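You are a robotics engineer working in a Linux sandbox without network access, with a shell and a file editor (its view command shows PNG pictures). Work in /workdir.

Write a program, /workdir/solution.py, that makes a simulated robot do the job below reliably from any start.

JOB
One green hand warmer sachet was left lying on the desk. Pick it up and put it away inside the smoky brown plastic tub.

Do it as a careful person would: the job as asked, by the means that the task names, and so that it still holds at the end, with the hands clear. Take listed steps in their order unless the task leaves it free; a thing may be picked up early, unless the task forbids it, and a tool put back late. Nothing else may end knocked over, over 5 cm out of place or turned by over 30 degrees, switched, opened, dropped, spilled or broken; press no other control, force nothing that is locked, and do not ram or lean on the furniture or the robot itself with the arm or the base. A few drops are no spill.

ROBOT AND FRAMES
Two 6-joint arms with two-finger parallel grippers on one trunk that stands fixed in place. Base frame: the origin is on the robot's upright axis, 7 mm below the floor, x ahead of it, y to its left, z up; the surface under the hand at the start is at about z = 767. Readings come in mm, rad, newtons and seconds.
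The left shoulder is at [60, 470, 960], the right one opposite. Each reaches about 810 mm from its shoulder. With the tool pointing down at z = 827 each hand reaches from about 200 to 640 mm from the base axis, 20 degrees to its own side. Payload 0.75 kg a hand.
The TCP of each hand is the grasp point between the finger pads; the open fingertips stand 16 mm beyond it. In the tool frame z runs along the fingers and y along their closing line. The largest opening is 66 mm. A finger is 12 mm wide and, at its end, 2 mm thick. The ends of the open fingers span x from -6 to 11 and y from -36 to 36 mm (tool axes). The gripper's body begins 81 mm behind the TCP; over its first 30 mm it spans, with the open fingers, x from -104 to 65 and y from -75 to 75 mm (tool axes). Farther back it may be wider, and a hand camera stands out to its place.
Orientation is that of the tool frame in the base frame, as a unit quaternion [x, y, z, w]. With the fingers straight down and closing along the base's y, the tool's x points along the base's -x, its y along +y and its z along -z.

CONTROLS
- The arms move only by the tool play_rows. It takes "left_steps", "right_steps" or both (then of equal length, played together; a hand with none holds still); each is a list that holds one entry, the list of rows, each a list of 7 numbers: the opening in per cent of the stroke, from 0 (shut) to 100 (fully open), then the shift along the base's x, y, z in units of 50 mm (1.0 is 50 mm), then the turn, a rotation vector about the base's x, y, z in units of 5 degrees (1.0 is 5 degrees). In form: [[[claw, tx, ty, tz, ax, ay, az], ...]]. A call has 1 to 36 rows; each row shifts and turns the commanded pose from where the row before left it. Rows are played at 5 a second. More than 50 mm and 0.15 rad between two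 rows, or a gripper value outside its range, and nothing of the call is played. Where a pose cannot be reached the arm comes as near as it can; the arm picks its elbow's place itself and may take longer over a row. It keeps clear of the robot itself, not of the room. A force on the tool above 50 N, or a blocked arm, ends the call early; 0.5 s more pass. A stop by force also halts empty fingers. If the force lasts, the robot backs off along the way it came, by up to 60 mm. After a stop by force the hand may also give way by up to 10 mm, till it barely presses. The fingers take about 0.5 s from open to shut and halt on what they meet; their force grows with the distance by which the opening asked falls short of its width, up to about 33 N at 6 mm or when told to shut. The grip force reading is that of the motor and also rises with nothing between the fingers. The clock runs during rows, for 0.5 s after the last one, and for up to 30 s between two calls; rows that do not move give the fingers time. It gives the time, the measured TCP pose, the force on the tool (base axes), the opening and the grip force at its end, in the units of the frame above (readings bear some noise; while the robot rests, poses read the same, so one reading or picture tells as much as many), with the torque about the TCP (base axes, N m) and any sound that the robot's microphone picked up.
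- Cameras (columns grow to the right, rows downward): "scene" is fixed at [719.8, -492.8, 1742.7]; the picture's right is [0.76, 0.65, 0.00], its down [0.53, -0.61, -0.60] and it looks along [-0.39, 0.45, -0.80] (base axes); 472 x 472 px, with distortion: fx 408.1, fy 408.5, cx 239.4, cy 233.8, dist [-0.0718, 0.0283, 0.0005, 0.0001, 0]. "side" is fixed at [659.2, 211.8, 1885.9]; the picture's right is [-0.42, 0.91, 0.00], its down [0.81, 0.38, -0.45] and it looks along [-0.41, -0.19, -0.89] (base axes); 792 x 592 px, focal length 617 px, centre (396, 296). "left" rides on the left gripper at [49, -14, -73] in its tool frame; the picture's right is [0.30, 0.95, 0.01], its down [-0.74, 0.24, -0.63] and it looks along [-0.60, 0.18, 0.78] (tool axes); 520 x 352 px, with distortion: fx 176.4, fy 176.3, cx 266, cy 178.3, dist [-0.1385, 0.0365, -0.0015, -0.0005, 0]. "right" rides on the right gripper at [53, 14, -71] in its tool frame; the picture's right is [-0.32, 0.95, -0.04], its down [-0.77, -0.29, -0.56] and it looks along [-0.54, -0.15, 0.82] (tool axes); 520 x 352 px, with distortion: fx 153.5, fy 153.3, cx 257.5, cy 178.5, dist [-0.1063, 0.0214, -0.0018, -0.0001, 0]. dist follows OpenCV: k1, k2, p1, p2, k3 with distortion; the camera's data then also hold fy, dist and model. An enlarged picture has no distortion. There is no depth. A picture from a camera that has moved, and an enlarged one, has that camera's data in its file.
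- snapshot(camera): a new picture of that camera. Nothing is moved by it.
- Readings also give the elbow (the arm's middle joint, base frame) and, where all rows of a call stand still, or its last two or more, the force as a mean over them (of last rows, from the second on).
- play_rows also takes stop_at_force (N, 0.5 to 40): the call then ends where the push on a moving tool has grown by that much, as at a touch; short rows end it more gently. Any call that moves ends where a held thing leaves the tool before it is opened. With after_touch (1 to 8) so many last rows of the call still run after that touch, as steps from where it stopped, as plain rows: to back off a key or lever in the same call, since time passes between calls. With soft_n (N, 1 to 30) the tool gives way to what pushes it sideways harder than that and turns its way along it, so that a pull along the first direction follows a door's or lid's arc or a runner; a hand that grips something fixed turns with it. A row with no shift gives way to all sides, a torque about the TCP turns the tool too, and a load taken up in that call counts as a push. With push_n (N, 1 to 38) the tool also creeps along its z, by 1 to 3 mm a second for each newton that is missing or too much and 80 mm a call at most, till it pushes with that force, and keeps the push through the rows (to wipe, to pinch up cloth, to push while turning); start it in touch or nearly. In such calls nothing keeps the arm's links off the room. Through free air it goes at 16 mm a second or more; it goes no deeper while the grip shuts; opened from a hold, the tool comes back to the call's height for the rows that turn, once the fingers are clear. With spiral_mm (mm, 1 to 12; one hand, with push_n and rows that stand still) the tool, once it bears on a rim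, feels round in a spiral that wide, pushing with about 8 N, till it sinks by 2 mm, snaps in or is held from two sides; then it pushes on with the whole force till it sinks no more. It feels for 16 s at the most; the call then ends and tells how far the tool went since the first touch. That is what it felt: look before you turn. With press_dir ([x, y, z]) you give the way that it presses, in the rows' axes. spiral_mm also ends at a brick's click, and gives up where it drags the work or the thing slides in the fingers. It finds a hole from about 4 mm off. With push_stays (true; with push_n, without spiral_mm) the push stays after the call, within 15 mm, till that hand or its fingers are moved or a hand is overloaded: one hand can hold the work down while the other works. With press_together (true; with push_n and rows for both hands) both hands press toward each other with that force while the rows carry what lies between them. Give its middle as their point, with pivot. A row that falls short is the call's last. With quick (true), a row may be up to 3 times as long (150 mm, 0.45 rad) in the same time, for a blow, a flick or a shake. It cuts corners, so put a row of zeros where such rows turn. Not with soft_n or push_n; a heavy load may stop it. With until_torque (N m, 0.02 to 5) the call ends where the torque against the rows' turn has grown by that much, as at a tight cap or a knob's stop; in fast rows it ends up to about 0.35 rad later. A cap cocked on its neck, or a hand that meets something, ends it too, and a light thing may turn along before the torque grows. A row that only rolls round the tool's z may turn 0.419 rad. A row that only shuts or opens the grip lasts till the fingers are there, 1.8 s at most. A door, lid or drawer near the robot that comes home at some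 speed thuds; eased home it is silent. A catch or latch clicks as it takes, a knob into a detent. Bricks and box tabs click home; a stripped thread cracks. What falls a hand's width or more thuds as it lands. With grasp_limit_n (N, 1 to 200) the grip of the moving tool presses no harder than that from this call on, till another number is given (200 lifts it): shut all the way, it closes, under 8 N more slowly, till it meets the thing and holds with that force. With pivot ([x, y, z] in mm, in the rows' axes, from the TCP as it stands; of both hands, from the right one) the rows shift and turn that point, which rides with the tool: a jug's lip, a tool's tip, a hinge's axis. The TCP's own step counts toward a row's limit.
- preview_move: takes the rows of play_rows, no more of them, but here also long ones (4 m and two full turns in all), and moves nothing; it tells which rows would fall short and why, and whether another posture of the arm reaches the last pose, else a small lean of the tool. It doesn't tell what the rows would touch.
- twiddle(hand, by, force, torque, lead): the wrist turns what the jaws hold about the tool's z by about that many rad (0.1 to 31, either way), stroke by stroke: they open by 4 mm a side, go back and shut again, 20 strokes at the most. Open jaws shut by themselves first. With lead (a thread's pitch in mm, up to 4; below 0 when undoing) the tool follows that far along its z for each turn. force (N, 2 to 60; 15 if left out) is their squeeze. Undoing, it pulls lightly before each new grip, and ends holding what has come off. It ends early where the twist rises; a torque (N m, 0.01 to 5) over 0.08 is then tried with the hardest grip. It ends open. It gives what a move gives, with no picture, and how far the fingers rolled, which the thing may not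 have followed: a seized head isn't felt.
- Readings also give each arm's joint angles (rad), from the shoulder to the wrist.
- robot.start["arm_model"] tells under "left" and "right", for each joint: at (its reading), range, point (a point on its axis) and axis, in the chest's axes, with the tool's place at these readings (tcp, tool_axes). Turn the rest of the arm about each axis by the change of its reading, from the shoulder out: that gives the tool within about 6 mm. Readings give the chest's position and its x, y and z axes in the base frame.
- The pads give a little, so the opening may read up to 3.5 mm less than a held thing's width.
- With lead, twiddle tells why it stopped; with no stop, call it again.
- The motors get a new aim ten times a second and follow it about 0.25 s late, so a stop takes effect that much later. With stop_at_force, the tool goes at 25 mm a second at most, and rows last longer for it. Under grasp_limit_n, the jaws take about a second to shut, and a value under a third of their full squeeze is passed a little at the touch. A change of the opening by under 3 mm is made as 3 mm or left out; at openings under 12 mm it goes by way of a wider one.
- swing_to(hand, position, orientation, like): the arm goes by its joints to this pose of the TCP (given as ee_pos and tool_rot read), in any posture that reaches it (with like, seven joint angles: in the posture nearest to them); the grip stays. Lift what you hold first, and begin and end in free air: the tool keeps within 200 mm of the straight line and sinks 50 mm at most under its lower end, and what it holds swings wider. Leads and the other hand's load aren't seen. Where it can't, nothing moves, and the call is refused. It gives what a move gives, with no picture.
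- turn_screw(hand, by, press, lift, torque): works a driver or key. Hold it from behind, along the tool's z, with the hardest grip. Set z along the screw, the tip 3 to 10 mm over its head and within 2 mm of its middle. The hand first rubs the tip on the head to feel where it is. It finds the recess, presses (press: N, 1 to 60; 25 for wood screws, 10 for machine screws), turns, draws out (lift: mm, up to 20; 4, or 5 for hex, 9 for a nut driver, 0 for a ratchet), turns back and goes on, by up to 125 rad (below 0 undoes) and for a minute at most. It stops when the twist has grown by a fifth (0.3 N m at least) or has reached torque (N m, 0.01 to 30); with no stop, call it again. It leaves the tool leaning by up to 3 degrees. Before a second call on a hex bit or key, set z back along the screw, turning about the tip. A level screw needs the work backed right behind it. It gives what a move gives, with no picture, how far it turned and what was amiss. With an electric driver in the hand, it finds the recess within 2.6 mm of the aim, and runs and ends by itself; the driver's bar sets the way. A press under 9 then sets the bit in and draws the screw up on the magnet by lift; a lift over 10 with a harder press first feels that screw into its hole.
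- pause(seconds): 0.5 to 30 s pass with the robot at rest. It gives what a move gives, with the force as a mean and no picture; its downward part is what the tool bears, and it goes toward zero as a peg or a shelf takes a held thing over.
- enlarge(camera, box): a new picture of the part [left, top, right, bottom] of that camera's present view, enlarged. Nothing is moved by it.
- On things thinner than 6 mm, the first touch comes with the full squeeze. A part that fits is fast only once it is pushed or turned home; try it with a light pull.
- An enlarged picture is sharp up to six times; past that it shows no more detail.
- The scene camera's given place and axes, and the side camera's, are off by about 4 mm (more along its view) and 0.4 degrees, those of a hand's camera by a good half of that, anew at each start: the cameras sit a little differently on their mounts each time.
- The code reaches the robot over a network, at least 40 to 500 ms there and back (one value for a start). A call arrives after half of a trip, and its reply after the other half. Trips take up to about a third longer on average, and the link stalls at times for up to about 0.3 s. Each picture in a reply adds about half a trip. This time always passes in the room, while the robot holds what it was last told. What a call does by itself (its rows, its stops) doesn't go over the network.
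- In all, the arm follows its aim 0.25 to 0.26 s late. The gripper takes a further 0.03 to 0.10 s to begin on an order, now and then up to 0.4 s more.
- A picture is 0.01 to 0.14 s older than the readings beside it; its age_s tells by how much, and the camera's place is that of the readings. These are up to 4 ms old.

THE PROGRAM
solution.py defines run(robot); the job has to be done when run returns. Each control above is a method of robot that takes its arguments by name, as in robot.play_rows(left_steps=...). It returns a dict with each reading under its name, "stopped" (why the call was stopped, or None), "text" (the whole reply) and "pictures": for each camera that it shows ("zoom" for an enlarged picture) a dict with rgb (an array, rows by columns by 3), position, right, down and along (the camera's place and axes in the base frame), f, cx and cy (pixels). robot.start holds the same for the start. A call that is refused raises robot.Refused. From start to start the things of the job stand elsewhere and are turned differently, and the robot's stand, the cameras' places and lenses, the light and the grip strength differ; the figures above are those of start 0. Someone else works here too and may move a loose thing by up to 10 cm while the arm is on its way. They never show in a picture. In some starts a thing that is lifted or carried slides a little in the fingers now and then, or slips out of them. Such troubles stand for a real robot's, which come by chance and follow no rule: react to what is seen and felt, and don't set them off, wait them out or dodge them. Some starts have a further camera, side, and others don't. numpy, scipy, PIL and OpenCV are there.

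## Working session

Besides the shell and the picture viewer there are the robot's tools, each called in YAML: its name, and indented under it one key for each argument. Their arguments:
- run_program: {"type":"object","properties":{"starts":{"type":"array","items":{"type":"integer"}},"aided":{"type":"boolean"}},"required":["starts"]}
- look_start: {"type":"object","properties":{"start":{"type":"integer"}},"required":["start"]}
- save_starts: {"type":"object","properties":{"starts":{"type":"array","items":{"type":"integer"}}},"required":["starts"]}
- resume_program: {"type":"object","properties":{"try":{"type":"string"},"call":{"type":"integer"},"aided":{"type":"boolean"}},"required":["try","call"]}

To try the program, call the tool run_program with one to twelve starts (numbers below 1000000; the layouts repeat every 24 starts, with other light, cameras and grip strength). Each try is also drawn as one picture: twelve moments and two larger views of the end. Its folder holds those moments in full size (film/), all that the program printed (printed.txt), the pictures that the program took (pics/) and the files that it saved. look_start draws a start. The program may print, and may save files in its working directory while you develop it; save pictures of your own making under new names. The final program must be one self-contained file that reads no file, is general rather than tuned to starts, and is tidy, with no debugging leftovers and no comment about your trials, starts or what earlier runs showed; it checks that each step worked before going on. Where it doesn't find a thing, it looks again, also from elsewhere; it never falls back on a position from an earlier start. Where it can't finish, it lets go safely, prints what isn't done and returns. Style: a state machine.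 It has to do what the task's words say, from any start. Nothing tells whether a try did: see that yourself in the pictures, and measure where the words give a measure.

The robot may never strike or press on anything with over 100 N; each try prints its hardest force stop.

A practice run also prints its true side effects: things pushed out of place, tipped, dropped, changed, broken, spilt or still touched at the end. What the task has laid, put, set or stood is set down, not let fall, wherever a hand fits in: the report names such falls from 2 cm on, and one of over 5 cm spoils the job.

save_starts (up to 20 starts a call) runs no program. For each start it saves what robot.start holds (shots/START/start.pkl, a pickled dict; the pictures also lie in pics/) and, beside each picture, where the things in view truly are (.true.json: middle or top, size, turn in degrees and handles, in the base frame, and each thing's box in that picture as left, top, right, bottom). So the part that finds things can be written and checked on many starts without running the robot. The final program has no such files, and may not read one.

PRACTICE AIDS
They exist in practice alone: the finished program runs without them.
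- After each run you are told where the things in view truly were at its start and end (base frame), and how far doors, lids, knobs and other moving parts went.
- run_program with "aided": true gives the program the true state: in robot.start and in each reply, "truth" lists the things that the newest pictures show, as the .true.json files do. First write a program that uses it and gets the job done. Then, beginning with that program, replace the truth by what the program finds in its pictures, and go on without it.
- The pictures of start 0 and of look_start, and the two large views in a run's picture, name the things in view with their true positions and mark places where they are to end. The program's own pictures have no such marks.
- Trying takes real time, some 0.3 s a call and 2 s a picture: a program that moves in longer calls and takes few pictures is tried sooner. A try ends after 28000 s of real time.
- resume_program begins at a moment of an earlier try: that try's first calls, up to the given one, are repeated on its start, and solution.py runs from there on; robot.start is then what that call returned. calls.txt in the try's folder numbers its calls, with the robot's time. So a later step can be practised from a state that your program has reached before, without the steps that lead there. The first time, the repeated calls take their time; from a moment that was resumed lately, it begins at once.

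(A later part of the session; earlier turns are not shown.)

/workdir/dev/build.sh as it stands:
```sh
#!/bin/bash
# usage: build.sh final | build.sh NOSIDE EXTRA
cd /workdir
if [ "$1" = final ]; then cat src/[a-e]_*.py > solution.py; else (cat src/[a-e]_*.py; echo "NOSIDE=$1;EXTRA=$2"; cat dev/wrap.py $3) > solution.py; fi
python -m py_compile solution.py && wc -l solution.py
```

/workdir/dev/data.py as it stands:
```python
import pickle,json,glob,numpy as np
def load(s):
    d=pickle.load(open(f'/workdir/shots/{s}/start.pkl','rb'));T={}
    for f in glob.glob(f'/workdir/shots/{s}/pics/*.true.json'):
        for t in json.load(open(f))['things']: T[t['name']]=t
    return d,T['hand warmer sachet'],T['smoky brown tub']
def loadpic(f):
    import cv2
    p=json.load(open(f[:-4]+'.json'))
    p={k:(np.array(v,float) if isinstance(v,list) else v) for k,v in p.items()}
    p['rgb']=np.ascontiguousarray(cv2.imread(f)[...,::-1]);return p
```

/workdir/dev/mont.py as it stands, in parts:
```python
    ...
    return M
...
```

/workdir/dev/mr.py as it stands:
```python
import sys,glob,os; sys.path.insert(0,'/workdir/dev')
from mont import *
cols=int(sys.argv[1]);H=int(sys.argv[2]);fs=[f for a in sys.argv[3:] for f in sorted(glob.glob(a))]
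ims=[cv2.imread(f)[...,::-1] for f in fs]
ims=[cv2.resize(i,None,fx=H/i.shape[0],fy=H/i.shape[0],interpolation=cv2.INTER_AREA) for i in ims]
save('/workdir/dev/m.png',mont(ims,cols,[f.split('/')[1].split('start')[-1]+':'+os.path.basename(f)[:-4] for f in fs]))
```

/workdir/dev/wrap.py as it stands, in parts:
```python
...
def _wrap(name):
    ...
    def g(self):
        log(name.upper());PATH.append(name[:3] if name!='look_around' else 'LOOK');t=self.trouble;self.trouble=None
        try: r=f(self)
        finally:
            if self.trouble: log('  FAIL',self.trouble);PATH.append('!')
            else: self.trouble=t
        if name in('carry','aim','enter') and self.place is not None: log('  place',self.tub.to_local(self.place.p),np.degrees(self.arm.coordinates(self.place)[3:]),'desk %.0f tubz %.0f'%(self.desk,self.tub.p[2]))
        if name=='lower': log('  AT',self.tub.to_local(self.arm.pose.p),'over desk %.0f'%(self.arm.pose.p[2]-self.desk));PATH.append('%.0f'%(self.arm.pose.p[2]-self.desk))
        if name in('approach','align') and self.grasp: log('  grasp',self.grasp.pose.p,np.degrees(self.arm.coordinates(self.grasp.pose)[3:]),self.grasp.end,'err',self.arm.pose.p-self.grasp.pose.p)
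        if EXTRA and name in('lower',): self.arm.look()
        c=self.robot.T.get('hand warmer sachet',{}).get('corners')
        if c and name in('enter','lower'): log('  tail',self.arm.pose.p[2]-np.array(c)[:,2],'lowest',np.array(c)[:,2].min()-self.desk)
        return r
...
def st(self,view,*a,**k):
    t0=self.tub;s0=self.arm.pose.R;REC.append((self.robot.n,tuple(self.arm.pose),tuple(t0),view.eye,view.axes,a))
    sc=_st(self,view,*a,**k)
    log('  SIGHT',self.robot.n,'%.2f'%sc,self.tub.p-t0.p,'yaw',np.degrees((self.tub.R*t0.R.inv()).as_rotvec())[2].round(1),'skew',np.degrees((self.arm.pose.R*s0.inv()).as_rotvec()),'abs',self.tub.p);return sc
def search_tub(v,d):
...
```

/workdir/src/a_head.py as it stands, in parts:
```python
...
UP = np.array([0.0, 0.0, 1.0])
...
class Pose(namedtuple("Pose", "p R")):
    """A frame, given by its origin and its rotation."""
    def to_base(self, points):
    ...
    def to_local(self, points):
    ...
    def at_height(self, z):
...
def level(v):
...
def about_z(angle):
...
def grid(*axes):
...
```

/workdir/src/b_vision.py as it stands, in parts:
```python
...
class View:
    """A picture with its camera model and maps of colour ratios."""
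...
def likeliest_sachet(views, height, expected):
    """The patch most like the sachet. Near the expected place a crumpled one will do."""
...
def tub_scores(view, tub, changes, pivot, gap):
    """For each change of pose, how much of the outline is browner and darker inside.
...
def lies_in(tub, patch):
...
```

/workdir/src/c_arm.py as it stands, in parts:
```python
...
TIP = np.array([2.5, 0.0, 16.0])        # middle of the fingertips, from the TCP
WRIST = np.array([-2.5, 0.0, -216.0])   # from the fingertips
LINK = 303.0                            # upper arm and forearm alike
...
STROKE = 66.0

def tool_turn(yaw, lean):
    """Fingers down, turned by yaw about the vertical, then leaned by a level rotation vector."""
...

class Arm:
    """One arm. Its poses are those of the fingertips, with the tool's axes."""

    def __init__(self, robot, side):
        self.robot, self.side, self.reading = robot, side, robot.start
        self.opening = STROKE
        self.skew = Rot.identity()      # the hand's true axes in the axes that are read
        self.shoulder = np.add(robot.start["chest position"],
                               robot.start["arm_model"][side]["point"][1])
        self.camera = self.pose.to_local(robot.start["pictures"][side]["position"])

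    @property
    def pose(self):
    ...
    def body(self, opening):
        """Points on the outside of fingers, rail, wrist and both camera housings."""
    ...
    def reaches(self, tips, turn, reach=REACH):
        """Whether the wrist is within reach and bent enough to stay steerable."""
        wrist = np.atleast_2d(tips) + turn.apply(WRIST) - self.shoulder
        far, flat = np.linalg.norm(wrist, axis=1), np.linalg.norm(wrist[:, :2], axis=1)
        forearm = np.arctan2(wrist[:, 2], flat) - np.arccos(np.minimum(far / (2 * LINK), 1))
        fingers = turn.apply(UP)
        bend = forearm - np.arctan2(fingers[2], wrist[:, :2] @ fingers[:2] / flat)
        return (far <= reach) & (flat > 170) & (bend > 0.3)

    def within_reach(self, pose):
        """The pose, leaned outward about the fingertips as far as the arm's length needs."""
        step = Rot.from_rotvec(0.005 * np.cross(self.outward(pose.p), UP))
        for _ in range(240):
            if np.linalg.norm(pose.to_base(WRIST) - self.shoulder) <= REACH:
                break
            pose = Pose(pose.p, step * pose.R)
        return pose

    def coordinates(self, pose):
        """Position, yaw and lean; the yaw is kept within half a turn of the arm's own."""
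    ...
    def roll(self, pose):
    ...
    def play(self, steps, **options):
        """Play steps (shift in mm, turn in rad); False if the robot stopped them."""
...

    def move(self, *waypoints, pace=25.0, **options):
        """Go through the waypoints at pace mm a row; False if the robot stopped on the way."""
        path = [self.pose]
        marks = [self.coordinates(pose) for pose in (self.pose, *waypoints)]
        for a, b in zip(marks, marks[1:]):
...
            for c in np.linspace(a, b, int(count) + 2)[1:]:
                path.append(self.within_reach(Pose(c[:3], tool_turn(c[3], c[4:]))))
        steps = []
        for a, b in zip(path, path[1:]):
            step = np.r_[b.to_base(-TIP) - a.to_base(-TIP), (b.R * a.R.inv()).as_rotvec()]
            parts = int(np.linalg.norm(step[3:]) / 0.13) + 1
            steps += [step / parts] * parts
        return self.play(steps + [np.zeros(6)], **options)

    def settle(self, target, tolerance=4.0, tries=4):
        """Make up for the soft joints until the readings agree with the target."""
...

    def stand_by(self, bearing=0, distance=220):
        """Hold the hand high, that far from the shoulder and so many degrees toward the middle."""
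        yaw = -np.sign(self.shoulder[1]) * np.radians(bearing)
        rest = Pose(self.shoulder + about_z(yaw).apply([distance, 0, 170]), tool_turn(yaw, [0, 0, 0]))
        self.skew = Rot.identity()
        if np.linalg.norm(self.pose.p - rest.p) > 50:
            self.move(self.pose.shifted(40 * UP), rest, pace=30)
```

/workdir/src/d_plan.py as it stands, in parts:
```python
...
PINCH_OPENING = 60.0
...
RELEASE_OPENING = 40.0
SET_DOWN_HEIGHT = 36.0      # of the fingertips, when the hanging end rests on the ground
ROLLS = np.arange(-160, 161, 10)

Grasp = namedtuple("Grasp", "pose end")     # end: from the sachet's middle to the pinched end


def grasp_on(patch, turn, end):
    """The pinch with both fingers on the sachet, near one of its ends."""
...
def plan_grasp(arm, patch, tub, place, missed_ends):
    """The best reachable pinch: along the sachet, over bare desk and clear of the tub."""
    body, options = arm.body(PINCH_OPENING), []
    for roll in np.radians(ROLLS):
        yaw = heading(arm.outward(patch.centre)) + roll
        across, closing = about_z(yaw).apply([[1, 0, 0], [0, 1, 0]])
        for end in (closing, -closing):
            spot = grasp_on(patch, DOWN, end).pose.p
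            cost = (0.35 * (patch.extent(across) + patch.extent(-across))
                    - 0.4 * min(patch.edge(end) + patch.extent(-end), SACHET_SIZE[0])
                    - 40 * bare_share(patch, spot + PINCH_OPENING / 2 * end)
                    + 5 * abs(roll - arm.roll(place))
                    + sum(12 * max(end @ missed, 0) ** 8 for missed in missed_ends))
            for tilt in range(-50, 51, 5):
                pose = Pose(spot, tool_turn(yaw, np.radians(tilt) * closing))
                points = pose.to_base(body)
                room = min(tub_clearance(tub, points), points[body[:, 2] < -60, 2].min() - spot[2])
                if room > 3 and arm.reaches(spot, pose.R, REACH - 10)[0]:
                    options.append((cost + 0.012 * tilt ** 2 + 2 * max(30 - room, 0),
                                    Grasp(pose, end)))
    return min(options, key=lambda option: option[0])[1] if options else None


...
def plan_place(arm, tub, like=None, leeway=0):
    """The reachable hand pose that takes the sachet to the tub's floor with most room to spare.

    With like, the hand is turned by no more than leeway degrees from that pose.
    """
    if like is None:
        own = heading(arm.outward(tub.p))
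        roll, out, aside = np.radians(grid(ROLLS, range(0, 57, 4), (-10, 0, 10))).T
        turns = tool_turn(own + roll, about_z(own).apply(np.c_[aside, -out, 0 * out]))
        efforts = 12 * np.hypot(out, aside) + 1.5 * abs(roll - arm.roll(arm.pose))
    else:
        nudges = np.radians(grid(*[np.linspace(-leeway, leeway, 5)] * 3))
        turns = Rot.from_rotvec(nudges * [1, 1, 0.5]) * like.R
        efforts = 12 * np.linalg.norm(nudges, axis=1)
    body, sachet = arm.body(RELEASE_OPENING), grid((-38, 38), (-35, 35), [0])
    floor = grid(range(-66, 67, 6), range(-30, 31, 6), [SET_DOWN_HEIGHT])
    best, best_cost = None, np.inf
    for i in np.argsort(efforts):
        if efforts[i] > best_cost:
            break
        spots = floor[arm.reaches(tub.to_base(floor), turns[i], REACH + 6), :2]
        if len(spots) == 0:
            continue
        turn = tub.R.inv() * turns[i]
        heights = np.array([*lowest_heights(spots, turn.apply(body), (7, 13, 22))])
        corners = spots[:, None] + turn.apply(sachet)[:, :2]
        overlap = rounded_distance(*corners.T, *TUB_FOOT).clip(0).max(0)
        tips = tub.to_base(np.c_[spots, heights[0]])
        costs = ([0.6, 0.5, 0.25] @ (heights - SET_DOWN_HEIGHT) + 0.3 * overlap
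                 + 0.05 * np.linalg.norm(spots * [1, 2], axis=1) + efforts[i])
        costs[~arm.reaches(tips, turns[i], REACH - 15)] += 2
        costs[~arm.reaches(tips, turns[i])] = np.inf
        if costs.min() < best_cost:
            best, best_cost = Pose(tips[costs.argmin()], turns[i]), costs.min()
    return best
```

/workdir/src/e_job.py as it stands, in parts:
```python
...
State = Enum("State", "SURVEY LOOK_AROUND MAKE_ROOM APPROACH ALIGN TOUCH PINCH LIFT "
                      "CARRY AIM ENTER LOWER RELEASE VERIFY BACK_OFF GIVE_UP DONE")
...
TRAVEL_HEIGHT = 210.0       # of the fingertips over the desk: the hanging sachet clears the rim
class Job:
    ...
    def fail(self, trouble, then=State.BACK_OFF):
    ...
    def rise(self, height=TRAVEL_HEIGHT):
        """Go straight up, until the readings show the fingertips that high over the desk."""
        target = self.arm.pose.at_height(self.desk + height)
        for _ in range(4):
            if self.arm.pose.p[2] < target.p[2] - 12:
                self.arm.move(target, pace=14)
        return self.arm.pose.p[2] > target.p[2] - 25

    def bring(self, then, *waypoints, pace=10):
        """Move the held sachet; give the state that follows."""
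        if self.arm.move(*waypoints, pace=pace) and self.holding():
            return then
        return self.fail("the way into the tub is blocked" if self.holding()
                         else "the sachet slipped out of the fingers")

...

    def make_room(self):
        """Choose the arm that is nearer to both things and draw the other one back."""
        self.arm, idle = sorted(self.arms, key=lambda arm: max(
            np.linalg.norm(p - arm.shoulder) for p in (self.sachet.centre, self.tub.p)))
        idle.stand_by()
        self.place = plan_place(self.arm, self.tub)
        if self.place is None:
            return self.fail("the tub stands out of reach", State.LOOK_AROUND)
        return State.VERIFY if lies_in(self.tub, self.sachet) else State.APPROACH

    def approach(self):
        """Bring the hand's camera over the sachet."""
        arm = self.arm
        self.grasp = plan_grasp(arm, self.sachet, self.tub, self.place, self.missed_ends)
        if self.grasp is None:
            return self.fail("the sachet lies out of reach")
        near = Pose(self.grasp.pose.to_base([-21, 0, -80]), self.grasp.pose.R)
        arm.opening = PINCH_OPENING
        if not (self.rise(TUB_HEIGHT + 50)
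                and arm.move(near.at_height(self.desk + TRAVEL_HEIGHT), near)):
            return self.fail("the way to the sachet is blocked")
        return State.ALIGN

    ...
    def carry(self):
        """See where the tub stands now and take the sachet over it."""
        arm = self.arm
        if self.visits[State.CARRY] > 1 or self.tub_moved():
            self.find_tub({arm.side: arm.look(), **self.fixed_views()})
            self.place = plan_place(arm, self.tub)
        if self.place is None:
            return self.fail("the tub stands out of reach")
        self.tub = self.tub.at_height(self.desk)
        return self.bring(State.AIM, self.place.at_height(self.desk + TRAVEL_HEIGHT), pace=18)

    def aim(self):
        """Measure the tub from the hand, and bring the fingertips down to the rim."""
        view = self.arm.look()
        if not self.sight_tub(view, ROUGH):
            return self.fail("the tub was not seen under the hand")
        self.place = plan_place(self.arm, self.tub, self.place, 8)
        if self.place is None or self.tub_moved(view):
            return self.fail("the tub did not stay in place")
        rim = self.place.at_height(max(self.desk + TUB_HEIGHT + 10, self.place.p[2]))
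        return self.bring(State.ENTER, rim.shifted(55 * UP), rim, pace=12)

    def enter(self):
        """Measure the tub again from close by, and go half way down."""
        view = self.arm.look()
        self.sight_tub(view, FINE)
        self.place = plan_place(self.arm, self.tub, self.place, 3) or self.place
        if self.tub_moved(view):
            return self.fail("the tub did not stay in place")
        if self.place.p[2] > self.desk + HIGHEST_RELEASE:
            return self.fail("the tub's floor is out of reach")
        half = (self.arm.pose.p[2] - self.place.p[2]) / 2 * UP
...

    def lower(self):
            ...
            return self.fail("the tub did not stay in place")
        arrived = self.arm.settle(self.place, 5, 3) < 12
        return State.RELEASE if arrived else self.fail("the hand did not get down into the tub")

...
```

```bash
cd /workdir && for s in 1 9 14 21 7; do echo "== $s"; sed -n '/^AIM/,$p' runs/012_start$s/log.txt | awk '/^LOWER/{f=1} /^VERIFY/{f=0} {if($2!="r"||f)print}' | grep -v "moved False\|^[A-Z]*$\|PATH\|\] F .* w \(39\|40\)" | sed 's/ F \[[^]]*\]//; s/stopped.*S \[/STOP S [/' | dev/sq 130; done; python dev/mr.py 4 264 'runs/012_start1/pics/0[3-6]?_right.png' 'runs/012_start14/pics/0[3-7]?_right.png' 'runs/012_start21/pics/0[2-6]?_right.png'
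```

```text
== 1
 SIGHT 33 1.00 [7.4 0.5 3.4] yaw 1.2 skew [0.9 -2.2 0. ] abs [507.6 91.3 766.7]
 place [-30. -6. 61.8] [211. 16.5 -22.8 0. ] desk 763 tubz 767
 SIGHT 37 1.00 [-4.5 -1.9 -0.4] yaw 0.5 skew [-0.7 -0.9 0. ] abs [503.2 89.4 766.3]
 place [-24. -6. 57.8] [212.3 15.4 -24. 0. ] desk 763 tubz 766
 tail [18.8 56.8 40.8 5.8] lowest 49.645579044807505
 43 r 63.5 [0.8 0.7 -45.4] -> [479 65.6 841.7] w 1.8 11.4 S [486 76 814] T [495 87 824]
 AT [-23.9 -5.9 62.2] over desk 65
 tail [21.5 58.5 39.5 4.5] lowest 6.645579044807505
 45 r 65.2 [0. 0. 0.] -> [479 65.3 841.2] w 12 0.7 S [486 77 811] T [495 87 824]
 46 r 66.7 [0. 0. 0.] -> [479.6 64.8 841.2] w 20 0.1 S [489 76 774] T [495 87 824]
 47 r 68 [0. 0. 0.] -> [480 64.5 841.3] w 27.8 0.1 S [489 76 774] T [495 87 824]
 sachet 52 [507. 85.8 767.4] share 0.85 stray 258 tips [17.4 4.2]
== 9
 SIGHT 23 1.00 [8.8 12.4 3.4] yaw -0.3 skew [4.5 0.4 0. ] abs [407.6 162.1 757.8]
 place [-30. -6. 62.5] [222.6 20.8 -19.8 0. ] desk 754 tubz 758
 SIGHT 27 1.00 [-2.2 -0.9 4.4] yaw 3 skew [-0.6 -0.6 0. ] abs [405.4 161.2 762.2]
 place [-30. -6. 61.1] [222.3 20.7 -18.4 0. ] desk 754 tubz 762
 tail [-5.9 5.1 41.1 61.1] lowest 38.667732249734854
 33 r 55.1 [1.9 0.3 -30.8] -> [381.2 128.8 837.5] w 1.2 5.9 S [387 135 802] T [401 149 819]
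 AT [-30.1 -7.8 62.4] over desk 70
 tail [-6.5 -3.5 61.5 42.5] lowest 8.667732249734854
 35 r 57 [0. 0. 0.] -> [380.7 129 836.1] w 12.5 0 S [378 138 798] T [401 149 819]
 36 r 58.2 [0. 0. 0.] -> [381.8 128.9 835.5] w 20.4 0 S [376 140 797] T [401 149 819]
 37 r 59.3 [0. 0. 0.] -> [380.9 128.6 832] w 28.3 0.1 S [391 138 770] T [401 149 819]
 sachet 42 [386.2 163. 758.3] share 0.49 stray 270 tips [18.4 -20.7]
== 14
 SIGHT 33 1.00 [2.4 10.9 1.6] yaw -1.4 skew [-0.4 -1.4 0. ] abs [521.1 65.1 768.4]
 place [54. 6. 45.8] [101. 40.5 -32. 0. ] desk 767 tubz 768
 SIGHT 37 0.00 [0. 0. 0.] yaw 0 skew [0. 0. 0.] abs [521.1 65.1 768.4]
 place [54. 6. 45.2] [102. 39.4 -33. 0. ] desk 767 tubz 768
 tail [16.8 3.8 -20.2 -33.2] lowest 76.15469482957633
 43 r 58.4 [-0.1 2.9 -46.2] -> [551.3 93.4 822.8] w 1.7 6.9 S [572 95 820] T [517 51 825]
 AT [52.7 4.4 42.9] over desk 45
 tail [16.3 -1.7 -19.7 -33.7] lowest 28.15469482957633
 45 r 59.4 [0. 0. 0.] -> [551.7 95.7 824.9] w 11.8 0.1 S [580 98 815] T [517 51 825]
 46 r 60.2 [0. 0. 0.] -> [551.5 95.1 824.1] w 19.8 0 S [578 98 813] T [517 51 825]
 47 r 61.1 [0. 0. 0.] -> [551.3 94.9 823.7] w 27.7 0.1 S [575 98 812] T [517 51 825]
 sachet 52 None
 FAIL the sachet was not seen in the tub
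 sachet 55 [554.4 101.1 770.8] share 0.58 stray 227 tips [-525. -491.5]
 tub [519.8 48.5 766.8] 40 0.85
 tub [521.5 57.6 766.8] 39 0.67
MAKE_ROOM
 56 l 84.7 [221.5 -422.6 -140.1] -> [500.7 50.3 1005.8] w 65.9 0 S [550 94 778] T [517 51 825]
 sachet 57 [552.7 107.3 770.8] share 0.69 stray 19 tips [0.8 -57.5]
 58 l 90.2 [-218.2 419.6 140.2] -> [288.9 465.5 1151.4] w 65.9 0.1 S [550 94 778] T [517 51 825]
== 21
 SIGHT 22 0.00 [0. 0. 0.] yaw 0 skew [0. 0. 0.] abs [351. 98.6 767.4]
 FAIL the tub was not seen under the hand
 place [-54. 0. 28.6] [222.9 0. -0. 0. ] desk 767 tubz 767
BACK_OFF
 tub [353.1 80.4 767.4] 45 0.21
 tub [352.1 91.3 767.4] 40 0.57
 tub [352.5 96. 767.4] 42 0.47
 place [-48. 0. 36.] [222.5 0. -0. 0. ] desk 767 tubz 767
 SIGHT 27 1.00 [1.3 6. -0.2] yaw 7 skew [0.6 0.7 0. ] abs [353.4 97.3 767.2]
 place [-54. -0. 36.] [226.5 0. -0. 0. ] desk 767 tubz 767
 SIGHT 31 1.00 [-0.1 1.4 -0.2] yaw 2.1 skew [-0.3 0.4 -0. ] abs [353.3 98.7 767. ]
 place [-54. 0. 36.] [227.2 0. -0. 0. ] desk 767 tubz 767
 tail [-5. 30. 55. 17.] lowest 30.553025544734055
 37 r 70.6 [0.7 0.3 -49.9] -> [315.5 56.7 820.4] w 2 3.9 S [312 73 803] T [355 100 830]
 AT [-53.9 0.8 37.4] over desk 37
 tail [-3.6 9.4 28.4 16.4] lowest 8.553025544734055
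 39 r 72.4 [0. 0. 0.] -> [315.3 56.2 818.6] w 12.1 0.1 S [319 66 780] T [355 100 830]
 40 r 73.5 [0. 0. 0.] -> [315.3 56.2 818.6] w 19.9 0.1 S [319 66 780] T [355 100 830]
 41 r 74.6 [0. 0. 0.] -> [315.3 56.2 818.6] w 28.1 0 S [319 66 780] T [355 100 830]
 sachet 46 [319.5 62.2 771.4] share 0.92 stray 338 tips [25. 21.2]
== 7
 SIGHT 23 1.00 [1.6 0.1 -1.8] yaw 2.9 skew [1.2 1.1 -0. ] abs [353.9 50.5 756.5]
 place [-0. 6. 36.] [222.7 3.6 -1.8 0. ] desk 758 tubz 756
 SIGHT 27 1.00 [0.6 -1. -2. ] yaw -0.4 skew [1. 0.4 -0. ] abs [354.5 49.5 754.4]
 place [0. 6. 36.] [222.7 3.6 -1.8 0. ] desk 758 tubz 754
 tail [-19.1 -23.1 29.9 10.9] lowest 61.704265907571425
 33 r 49.9 [0.9 -0.9 -59.4] -> [346.2 45.3 808.8] w 2 7.8 S [339 45 795] T [345 44 820]
 AT [2.7 5.3 38.5] over desk 35
 tail [-16. -21. 22. -0.] lowest 12.704265907571425
 35 r 51 [0. 0. 0.] -> [345.8 44.4 806.2] w 12 0.4 S [339 44 789] T [344 43 820]
 36 r 56.7 [0. 0. 0.] -> [346.1 44.5 806] w 20.2 0.1 S [342 44 786] T [344 43 820]
 37 r 57.8 [0. 0. 0.] -> [346 44.3 806] w 28.1 0.2 S [344 45 776] T [344 43 820]
 sachet 42 [345.3 50.1 762.3] share 0.85 stray 247 tips [16.7 6.8]
```

View /workdir/dev/m.png

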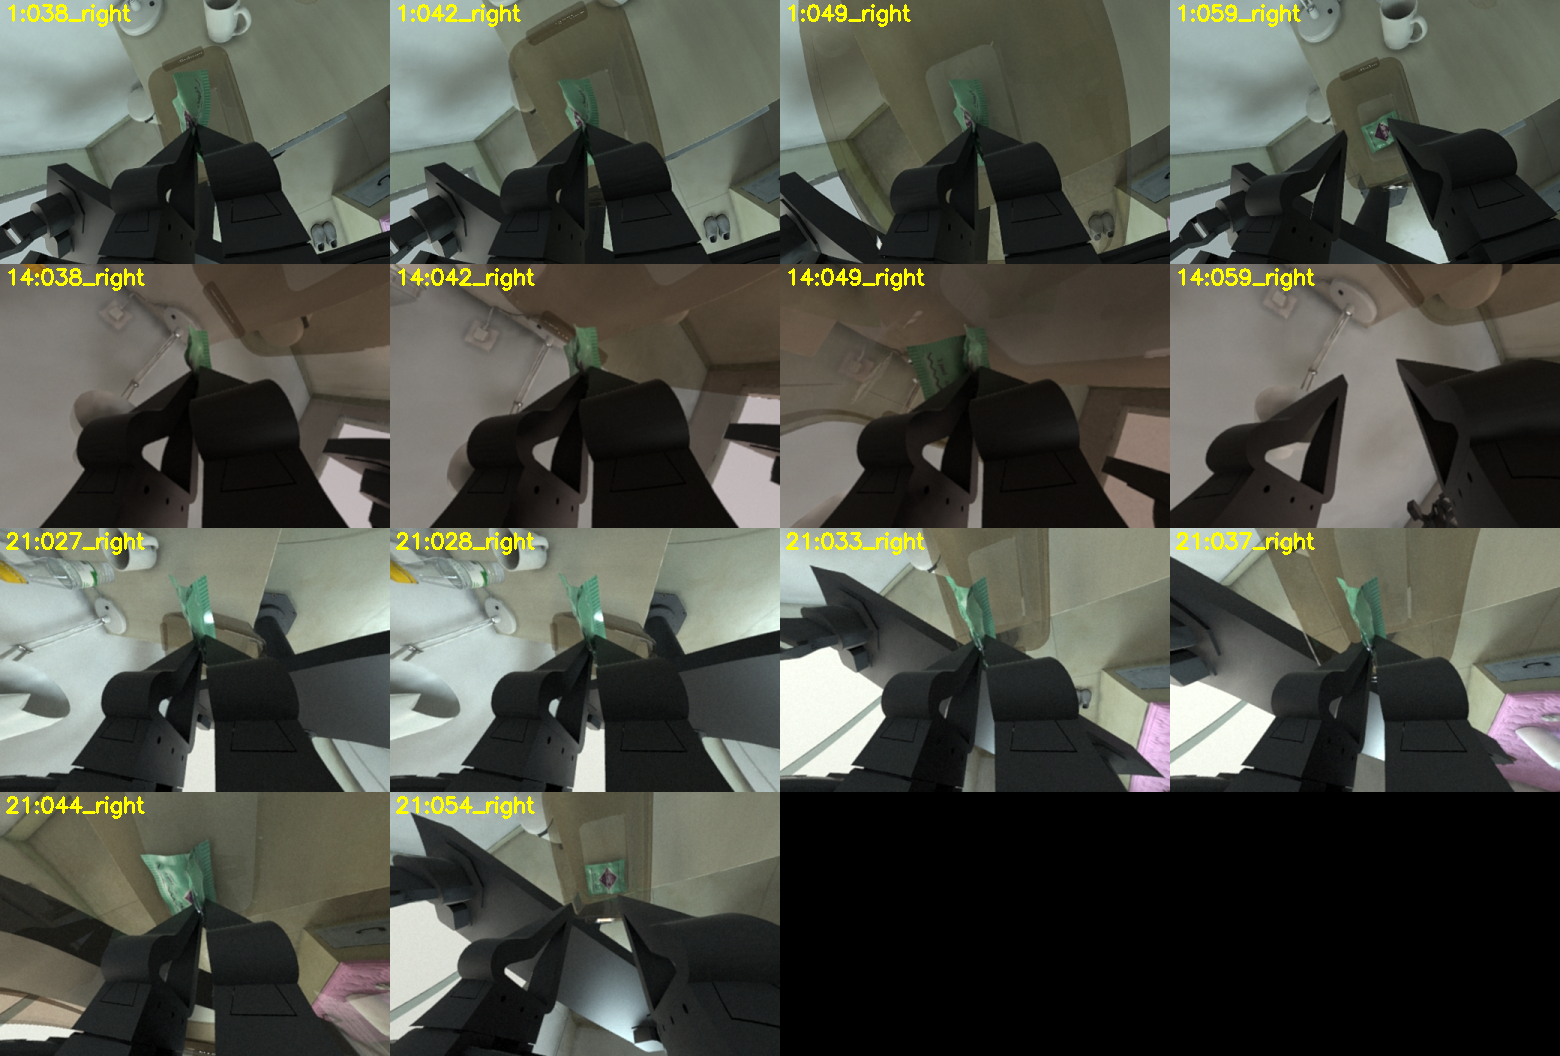

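```bash
cd /workdir && sed -n '/^PINCH/,/^ENTER/p' runs/012_start21/log.txt | dev/sq 200 | head -32; grep -n "" runs/012_start21/calls.txt | sed -n '20,27p' | cut -c1-260; grep -h "moved" runs/012_*/log.txt | awk 'NF>=7' | dev/sq | head -20
```

```text
PINCH
 15 r 30.3 [0. 0. 0.] -> [597.2 -92.4 787.5] F [-6.9 -3.3 1.5] w 12.1 1.2 stopped in row 2 (hand): the held thing left the tool; the commanded pose is now the S [606 -98 777] T [355 100 830]
 16 r 33.2 [0. 0. 0.] -> [605.5 -91.3 787.8] F [-20.9 -14.7 9.4] w 4.3 7.1 S [611 -99 778] T [355 100 830]
LIFT
 17 r 37.3 [-2.1 -1.4 204.5] -> [598.9 -90.2 948.9] F [35.3 22.5 3.9] w 2 3.6 S [604 -92 926] T [355 100 830]
 18 r 39.2 [4.5 -2.5 43.4] -> [602.9 -90.8 986.5] F [-1.5 -0.6 -8.2] w 2 3.9 S [609 -92 964] T [355 100 830]
CARRY
 moved False 0.78/0.48[0 0] 0.78/0.39[0 0]
 21 r 44.9 [-295.1 148.9 6.2] -> [423.5 -1.9 1021.2] F [-4.7 -7.2 0] w 2 3.8 S [436 5 997] T [355 100 830]
 place [-54. 0. 28.6] [222.9 0. -0. 0. ] desk 767 tubz 767
AIM
 SIGHT 22 0.00 [0. 0. 0.] yaw 0 skew [0. 0. 0.] abs [351. 98.6 767.4]
 FAIL the tub was not seen under the hand
 place [-54. 0. 28.6] [222.9 0. -0. 0. ] desk 767 tubz 767
BACK_OFF
CARRY
 tub [353.1 80.4 767.4] 45 0.21
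 tub [352.1 91.3 767.4] 40 0.57
 tub [352.5 96. 767.4] 42 0.47
 26 r 57.5 [-111.2 58. -28.5] -> [311.6 55.3 994.6] F [-10.3 -23 -7.3] w 2 3.7 S [315 72 974] T [355 100 830]
 place [-48. 0. 36.] [222.5 0. -0. 0. ] desk 767 tubz 767
AIM
 SIGHT 27 1.00 [1.3 6. -0.2] yaw 7 skew [0.6 0.7 0. ] abs [353.4 97.3 767.2]
 moved False 0.68/0.51[0 0] 0.61/0.32[0 0] 0.48/0.41[0 0]
 30 r 62.3 [2.7 -0. -79.3] -> [314.5 54.7 920.3] F [-0.1 -0.1 4.3] w 2 4.1 S [316 69 898] T [355 100 830]
 place [-54. -0. 36.] [226.5 0. -0. 0. ] desk 767 tubz 767
ENTER
20:20 40.1 s snapshot
21:21 44.9 s play_rows
22:22 45.2 s snapshot
23:23 46.0 s snapshot
24:24 46.6 s snapshot
25:25 47.2 s snapshot
26:26 57.5 s play_rows
27:27 57.9 s snapshot
 moved False 0.46/0.24[0 0] 0.73/0.48[0 0] 0.72/0.45[0 0]
 moved False 0.50/0.32[0 0] 0.66/0.41[0 0] 0.42/0.28[0 0]
 moved False 0.81/0.38[0 0] 0.66/0.35[0 0] 0.64/0.49[0 0]
 moved False 0.77/0.40[0 0] 0.63/0.35[0 0] 0.62/0.47[0 0]
 moved False 0.83/0.40[0 0] 0.62/0.42[0 0] 0.38/0.24[0 0]
 moved False 0.53/0.30[0 -7] 0.71/0.46[0 0] 0.20/0.19[-7 -7]
 moved False 0.61/0.41[0 -7] 0.58/0.36[0 0] 0.32/0.31[0 0]
 moved False 0.47/0.38[0 -7] 0.58/0.30[0 0] 0.18/0.16[7 0]
 moved False 0.68/0.51[0 0] 0.61/0.32[0 0] 0.48/0.41[0 0]
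 moved False 0.61/0.48[0 0] 0.69/0.38[0 0] 0.28/0.27[7 7]
 moved False 0.60/0.38[0 0] 0.61/0.31[0 7] 0.63/0.29[0 0]
 moved False 0.61/0.41[0 0] 0.61/0.28[0 7] 0.69/0.36[0 0]
 moved False 0.55/0.36[0 0] 0.72/0.31[0 0] 0.71/0.38[0 0]
 moved False 0.56/0.33[0 0] 0.71/0.34[0 0] 0.48/0.24[0 0]
 moved False 0.64/0.43[0 0] 0.66/0.45[0 0] 0.36/0.19[0 0]
 moved False 0.63/0.43[0 0] 0.59/0.35[0 0] 0.38/0.36[-7 -7]
```

```bash
cd /workdir && cat > dev/exp5.py <<'E'
def run(robot):
    arm=Arm.__new__(Arm);arm.robot=robot;arm.side='right';arm.reading=robot.pause(seconds=.5);arm.opening=0;arm.skew=Rot.identity();arm.shoulder=np.array([60,-470,960.])
    print(arm.coordinates(arm.pose),arm.reading['right_joint angles'])
    pr=robot.play_rows
    class P:
        def play_rows(s,**k):
            print(np.array(k['right_steps'][0])[::3].round(2).tolist())
            print(robot.preview_move(**k)['text'][:700]);return pr(**k)
    arm.robot=P()
    arm.move(Pose(np.array([310,58,977.]),tool_turn(np.radians(222.9),[0,0,0])),pace=18)
    print(arm.reading['text'][:1200])
E
dev/build.sh 0 0 dev/exp5.py
```

```text
900 solution.py
```

resume_program:
  try: "012_start21"
  call: 20

```text
start 21: the program ran to its end; ended at 47 s after 3 calls; force stops 0; side effects: warmer is still touched; picture: runs/013_start21/film.png
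truly, at the start (base frame, mm): hand warmer sachet middle [609.0, -107.0, 773.0], turned 59.0 degrees; smoky brown tub middle [355.0, 100.0, 830.0], turned 42.0 degrees; mug middle [644.0, 114.0, 817.0], turned -122.0 degrees; lid middle [738.0, 292.0, 979.0], turned -100.0 degrees
truly, at the end (base frame, mm): hand warmer sachet middle [431.0, 5.0, 996.0]; smoky brown tub middle [355.0, 100.0, 830.0], turned 42.0 degrees; mug middle [644.0, 114.0, 817.0], turned -122.0 degrees; lid middle [738.0, 292.0, 979.0], turned -100.0 degrees; desk lamp middle [605.0, 392.0, 997.0], turned -38.0 degrees
truly, parts that move: side unit top drawer slides from 0 (shut) to 360 (open) mm: 0 at the start, 0 to 0 on the way, 0 at the end; desk fan speed dial turns from 0 (shut) to 120 (open) degrees: 0 at the start, 0 to 0 on the way, 0 at the end; side unit middle drawer slides from 0 (shut) to 360 (open) mm: 0 at the start, 0 to 0 on the way, 0 at the end; desk fan vanes turns from 0 (shut) to 180 (open) degrees: 0 at the start, 0 to 0 on the way, 0 at the end
[607.6 -86.3 971.7   0.9   0.4  -0.4   0. ] [0.571, 0.834, 0.0, 0.607, 0.141, 1.162, -0.394]
[[0.0, -0.21, 0.11, 0.01, -0.59, -0.3, 1.03], [0.0, -0.21, 0.11, 0.0, -0.55, -0.26, 1.07], [0.0, -0.21, 0.11, 0.0, -0.51, -0.21, 1.1], [0.0, -0.21, 0.11, 0.0, -0.46, -0.16, 1.13], [0.0, -0.21, 0.1, 0.0, -0.42, -0.11, 1.15], [0.0, -0.21, 0.1, 0.0, -0.37, -0.06, 1.17], [0.0, -0.21, 0.1, 0.0, -0.24, -0.1, 1.18], [0.0, -0.21, 0.1, 0.0, -0.21, -0.07, 1.19], [0.0, -0.21, 0.1, 0.0, -0.12, -0.08, 1.2], [0.0, -0.21, 0.1, 0.0, -0.03, -0.09, 1.2]]
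right hand would fall short: row 18, 20, 23, 26 (row 18: the arm is stretched; short by 6.0 mm and 0.052 rad; no clear posture reaches the last pose from here; it does with the tool turned by [0.524, -0.017, 0.0] rad about the base axes)
time_s: 46.6
left_ee_pos: [287.1, 471.4, 1148.7]
left_tool_rot: [-0.002, 1.0, -0.005, -0.002]
left_force: [1.7, -1.2, 3.1]
left_wrist_torque: [0.08, 0.43, 0.05]
left_width: 65.9
left_gripper_force: 0.1
left_joint angles: [-0.016, -0.389, 0.0, 1.662, 0.01, 1.874, -0.01]
left_elbow: [1.0, 469.1, 1259.9]
right_ee_pos: [417.8, -2.8, 1020.2]
right_tool_rot: [0.979, -0.173, 0.021, -0.101]
right_force: [1.0, -0.3, 2.4]
right_wrist_torque: [-0.23, 0.33, 0.03]
right_width: 2.0
right_gripper_force: 4.1
right_joint angles: [0.897, 0.918, 0.0, 0.237, 0.059, 1.787, -1.876]
right_elbow: [231.0, -255.0, 1095.1]
right hand out of reach, approached as far as the arm can: row 18 (row 18: the arm is stretched; short by 6.0 mm and 0.052 rad)
right joints allow a turn about the tool's z of: [4.887, -1.047]
chest position: [-0.0, 0.1, 959.9]
chest axes: [[1.0, 0.0, 0.0], [0.0, 1.0, 0.0], [0.0, 0.0, 1.0]]
```

```bash
cd /workdir && python - <<'E'
def sub(f,a,b):
    s=open(f).read(); assert a in s,(f,a); open(f,'w').write(s.replace(a,b))
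s=open('src/c_arm.py').read()
a=s.index('    def move(self');b=s.index('    def stand_by(')
s=s[:a]+'''    def move(self, *waypoints, pace=25.0, tolerance=14.0):
        """Go through the waypoints at pace mm a row; False if the hand did not get there.

        The soft joints leave the hand short, so what remains of the path is played again.
        """
        path, marks = [], [self.coordinates(pose) for pose in (self.pose, *waypoints)]
        for a, b in zip(marks, marks[1:]):
            count = max(np.linalg.norm(b[:3] - a[:3]) / pace, np.linalg.norm(b[3:] - a[3:]) / 0.11)
            for c in np.linspace(a, b, int(count) + 2)[1:]:
                path.append(self.within_reach(Pose(c[:3], tool_turn(c[3], c[4:]))))
        for _ in range(4):
            if not self.play(steps_along([self.pose] + path)):
                return False
            gaps = [np.linalg.norm(pose.p - self.pose.p) for pose in path]
            if gaps[-1] <= tolerance:
                break
            path = path[min(np.argmin(gaps) + 1, len(path) - 1):]
        return gaps[-1] <= tolerance + 10

'''+s[b:]
s=s.replace('''class Arm:''','''def steps_along(path):
    """The TCP's shifts and turns from pose to pose, and a last step at rest."""
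    steps = []
    for a, b in zip(path, path[1:]):
        shift, turn = b.to_base(-TIP) - a.to_base(-TIP), (b.R * a.R.inv()).as_rotvec()
        parts = int(max(np.linalg.norm(shift) / 40, np.linalg.norm(turn) / 0.13)) + 1
        steps += [np.r_[shift, turn] / parts] * parts
    return steps + [np.zeros(6)]


class Arm:''')
s=s.replace('''REACH = 593.0                           # shoulder to wrist, short of a straight elbow
''','''REACH = 596.0                           # shoulder to wrist, short of a straight elbow
SAG = 35.0                              # the wrist hangs up to this far under its aim
''')
s=s.replace('''        self.camera = self.pose.to_local(robot.start["pictures"][side]["position"])
''','''        picture = robot.start["pictures"][side]
        self.camera = self.pose.to_local(picture["position"])
        self.gaze = self.pose.R.inv().apply(picture["along"])
''')
s=s.replace('turn.apply(WRIST) - self.shoulder','turn.apply(WRIST) + SAG * UP - self.shoulder').replace('pose.to_base(WRIST) - self.shoulder','pose.to_base(WRIST) + SAG * UP - self.shoulder')
s=s.replace('rest, pace=30)','rest, pace=30, tolerance=45)')
open('src/c_arm.py','w').write(s)

f='src/d_plan.py'
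sub(f,'''Grasp = namedtuple("Grasp", "pose end")     # end: from the sachet's middle to the pinched end
''','''Grasp = namedtuple("Grasp", "pose end")     # end: from the sachet's middle to the pinched end
Plan = namedtuple("Plan", "choice cost")
NO_PLAN = Plan(None, np.inf)
''')
sub(f,'body, options = arm.body(PINCH_OPENING), []','body, best = arm.body(PINCH_OPENING), NO_PLAN')
sub(f,'''                if room > 3 and arm.reaches(spot, pose.R, REACH - 10)[0]:
                    options.append((cost + 0.012 * tilt ** 2 + 2 * max(30 - room, 0),
                                    Grasp(pose, end)))
    return min(options, key=lambda option: option[0])[1] if options else None
''','''                total = cost + 0.012 * tilt ** 2 + 2 * max(30 - room, 0)
                if total < best.cost and room > 3 and arm.reaches(spot, pose.R, REACH - 10)[0]:
                    best = Plan(Grasp(pose, end), total)
    return best
''')
sub(f,'''        efforts = 12 * np.hypot(out, aside) + 1.5 * abs(roll - arm.roll(arm.pose))
''','''        squint = np.arccos(-turns.apply(arm.gaze)[:, 2].clip(-1, 1))
        efforts = (12 * np.hypot(out, aside) + 1.5 * abs(roll - arm.roll(arm.pose))
                   + 35 * np.maximum(squint - 0.7, 0))
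''')
sub(f,'best, best_cost = None, np.inf','best = NO_PLAN')
sub(f,'efforts[i] > best_cost','efforts[i] > best.cost')
sub(f,'''        if costs.min() < best_cost:
            best, best_cost = Pose(tips[costs.argmin()], turns[i]), costs.min()
''','''        if costs.min() < best.cost:
            best = Plan(Pose(tips[costs.argmin()], turns[i]), costs.min())
''')
sub(f,'grid((-38, 38), (-35, 35), [0])','grid((-48, 48), (-30, 30), [0])')
sub(f,'SET_DOWN_HEIGHT = 36.0','SET_DOWN_HEIGHT = 33.0')
f='src/e_job.py'
s=open(f).read()
a=s.index('    def make_room(self');b=s.index('    def approach(')
s=s[:a]+'''    def choose_arm(self):
        """Give the job to the arm that does it best, and draw the other one back."""
        put_away, best = lies_in(self.tub, self.sachet), NO_PLAN
        for arm in self.arms:
            place, cost = plan_place(arm, self.tub)
            if place and not put_away:
                cost += plan_grasp(arm, self.sachet, self.tub, place, self.missed_ends).cost
            if cost < best.cost:
                best = Plan((arm, place), cost)
        if best is NO_PLAN:
            return self.fail("neither arm can get at both sachet and tub", State.LOOK_AROUND)
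        self.arm, self.place = best.choice
        for arm in self.arms:
            if arm is not self.arm:
                arm.stand_by()
        return State.VERIFY if put_away else State.APPROACH

'''+s[b:]
s=s.replace('MAKE_ROOM','CHOOSE_ARM').replace('self.place, self.missed_ends)\n','self.place, self.missed_ends).choice\n')
s=s.replace('self.place = plan_place(arm, self.tub)','self.place = plan_place(arm, self.tub).choice').replace('self.place, 8)','self.place, 8).choice').replace('self.place, 3) or','self.place, 3).choice or')
a=s.index('        target = self.arm.pose.at_height(self.desk + height)');b=s.index('    def bring(')
s=s[:a]+'''        target = self.arm.pose.at_height(self.desk + height)
        return self.arm.pose.p[2] > target.p[2] - 14 or any(
            self.arm.move(target, pace=16) for _ in range(3))

'''+s[b:]
s=s.replace('arrived = self.arm.settle(self.place, 5, 3) < 12','arrived = self.arm.move(self.place, pace=8, tolerance=5)')
s=s.replace('''                and arm.move(near.at_height(self.desk + TRAVEL_HEIGHT), near)):''','''                and arm.move(near.at_height(self.desk + TRAVEL_HEIGHT), near, tolerance=20)):''')
open(f,'w').write(s)
sub('dev/wrap.py',"'%.2f'%sc,","sc,'%.2f'%tub_scores(view,self.tub,np.zeros((1,6)),self.tub.p,3)[0],")
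sub('dev/wrap.py',"        if name=='lower':","        if name=='choose_arm': PATH.append(self.arm.side[0].upper())\n        if name=='lower':")
E
cat > dev/planall.py <<'E'
import sys,time; sys.path.insert(0,'dev')
from data import *
exec(''.join(open(f).read() for f in sorted(glob.glob('src/*.py'))))
np.set_printoptions(precision=0,suppress=True)
class R: pass
for s in range(24):
    d,a,t=load(s);r=R();r.start=d;desk=t['foot_top_z'][0]
    tub=Pose(level(t['centre'])+desk*UP,about_z(np.radians(t['yaw'])))
    p=likeliest_sachet([View(d['pictures']['scene'])],desk+4,None);o=[]
    for side in('right','left'):
        arm=Arm(r,side);pl,c=plan_place(arm,tub)
        if pl is None: continue
        g,c2=plan_grasp(arm,p,tub,pl,[])
        if g is None: continue
        an=lambda q:np.degrees([arm.roll(q),np.linalg.norm(arm.coordinates(q)[4:])]).round().astype(int)
        o+=['|',side[0],'%.0f'%(c+c2),'g',an(g.pose),'p',tub.to_local(pl.p).round().astype(int),an(pl)]
    print(s,*o)
E
dev/build.sh 0 0; python dev/planall.py | dev/sq
```

```text
908 solution.py
0 | r -44 g [-111 0] p [0 12 33] [-108 4]
1 | r 18 g [162 20] p [-30 -6 59] [160 26]
2 | r -11 g [-39 20] p [-24 6 33] [-109 28]
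3 | r -44 g [-80 10] p [0 0 33] [-30 0]
4 | r -39 g [-111 10] p [0 0 33] [-20 0]
5 | r -36 g [-12 15] p [0 6 33] [-99 4]
6 | r -39 g [-51 0] p [6 -6 33] [-109 8]
7 | r -4 g [60 25] p [0 6 33] [160 4]
8 | r -29 g [-111 15] p [6 -6 33] [-109 12]
9 | r 37 g [39 35] p [30 6 59] [160 26] | l -13 g [-18 40] p [0 6 33] [0 0]
10 | r -19 g [-29 0] p [-30 6 33] [-99 28]
11 | r -23 g [-100 0] p [18 -6 33] [-119 24]
12 | r -44 g [-33 0] p [0 0 33] [50 0]
13 | r -41 g [51 0] p [0 0 33] [-30 0]
14 | r 6 g [161 20] p [30 6 54] [160 22]
15 | r -33 g [-49 0] p [0 6 33] [-20 0]
16 | r -6 g [2 30] p [30 -12 33] [-79 28]
17 | r -27 g [-121 15] p [6 0 33] [-110 12]
18 | r -40 g [-80 0] p [-24 12 33] [-89 20]
19 | r -25 g [-109 15] p [-18 0 33] [-90 20]
20 | r 8 g [-111 25] p [-30 12 39] [-108 32] | l -6 g [-11 35] p [0 0 33] [20 0]
21 | r -25 g [-149 25] p [18 -6 33] [-109 20]
22 | r 16 g [162 25] p [0 -6 33] [160 16]
23 | r 0 g [-49 35] p [24 0 33] [-90 24]
```

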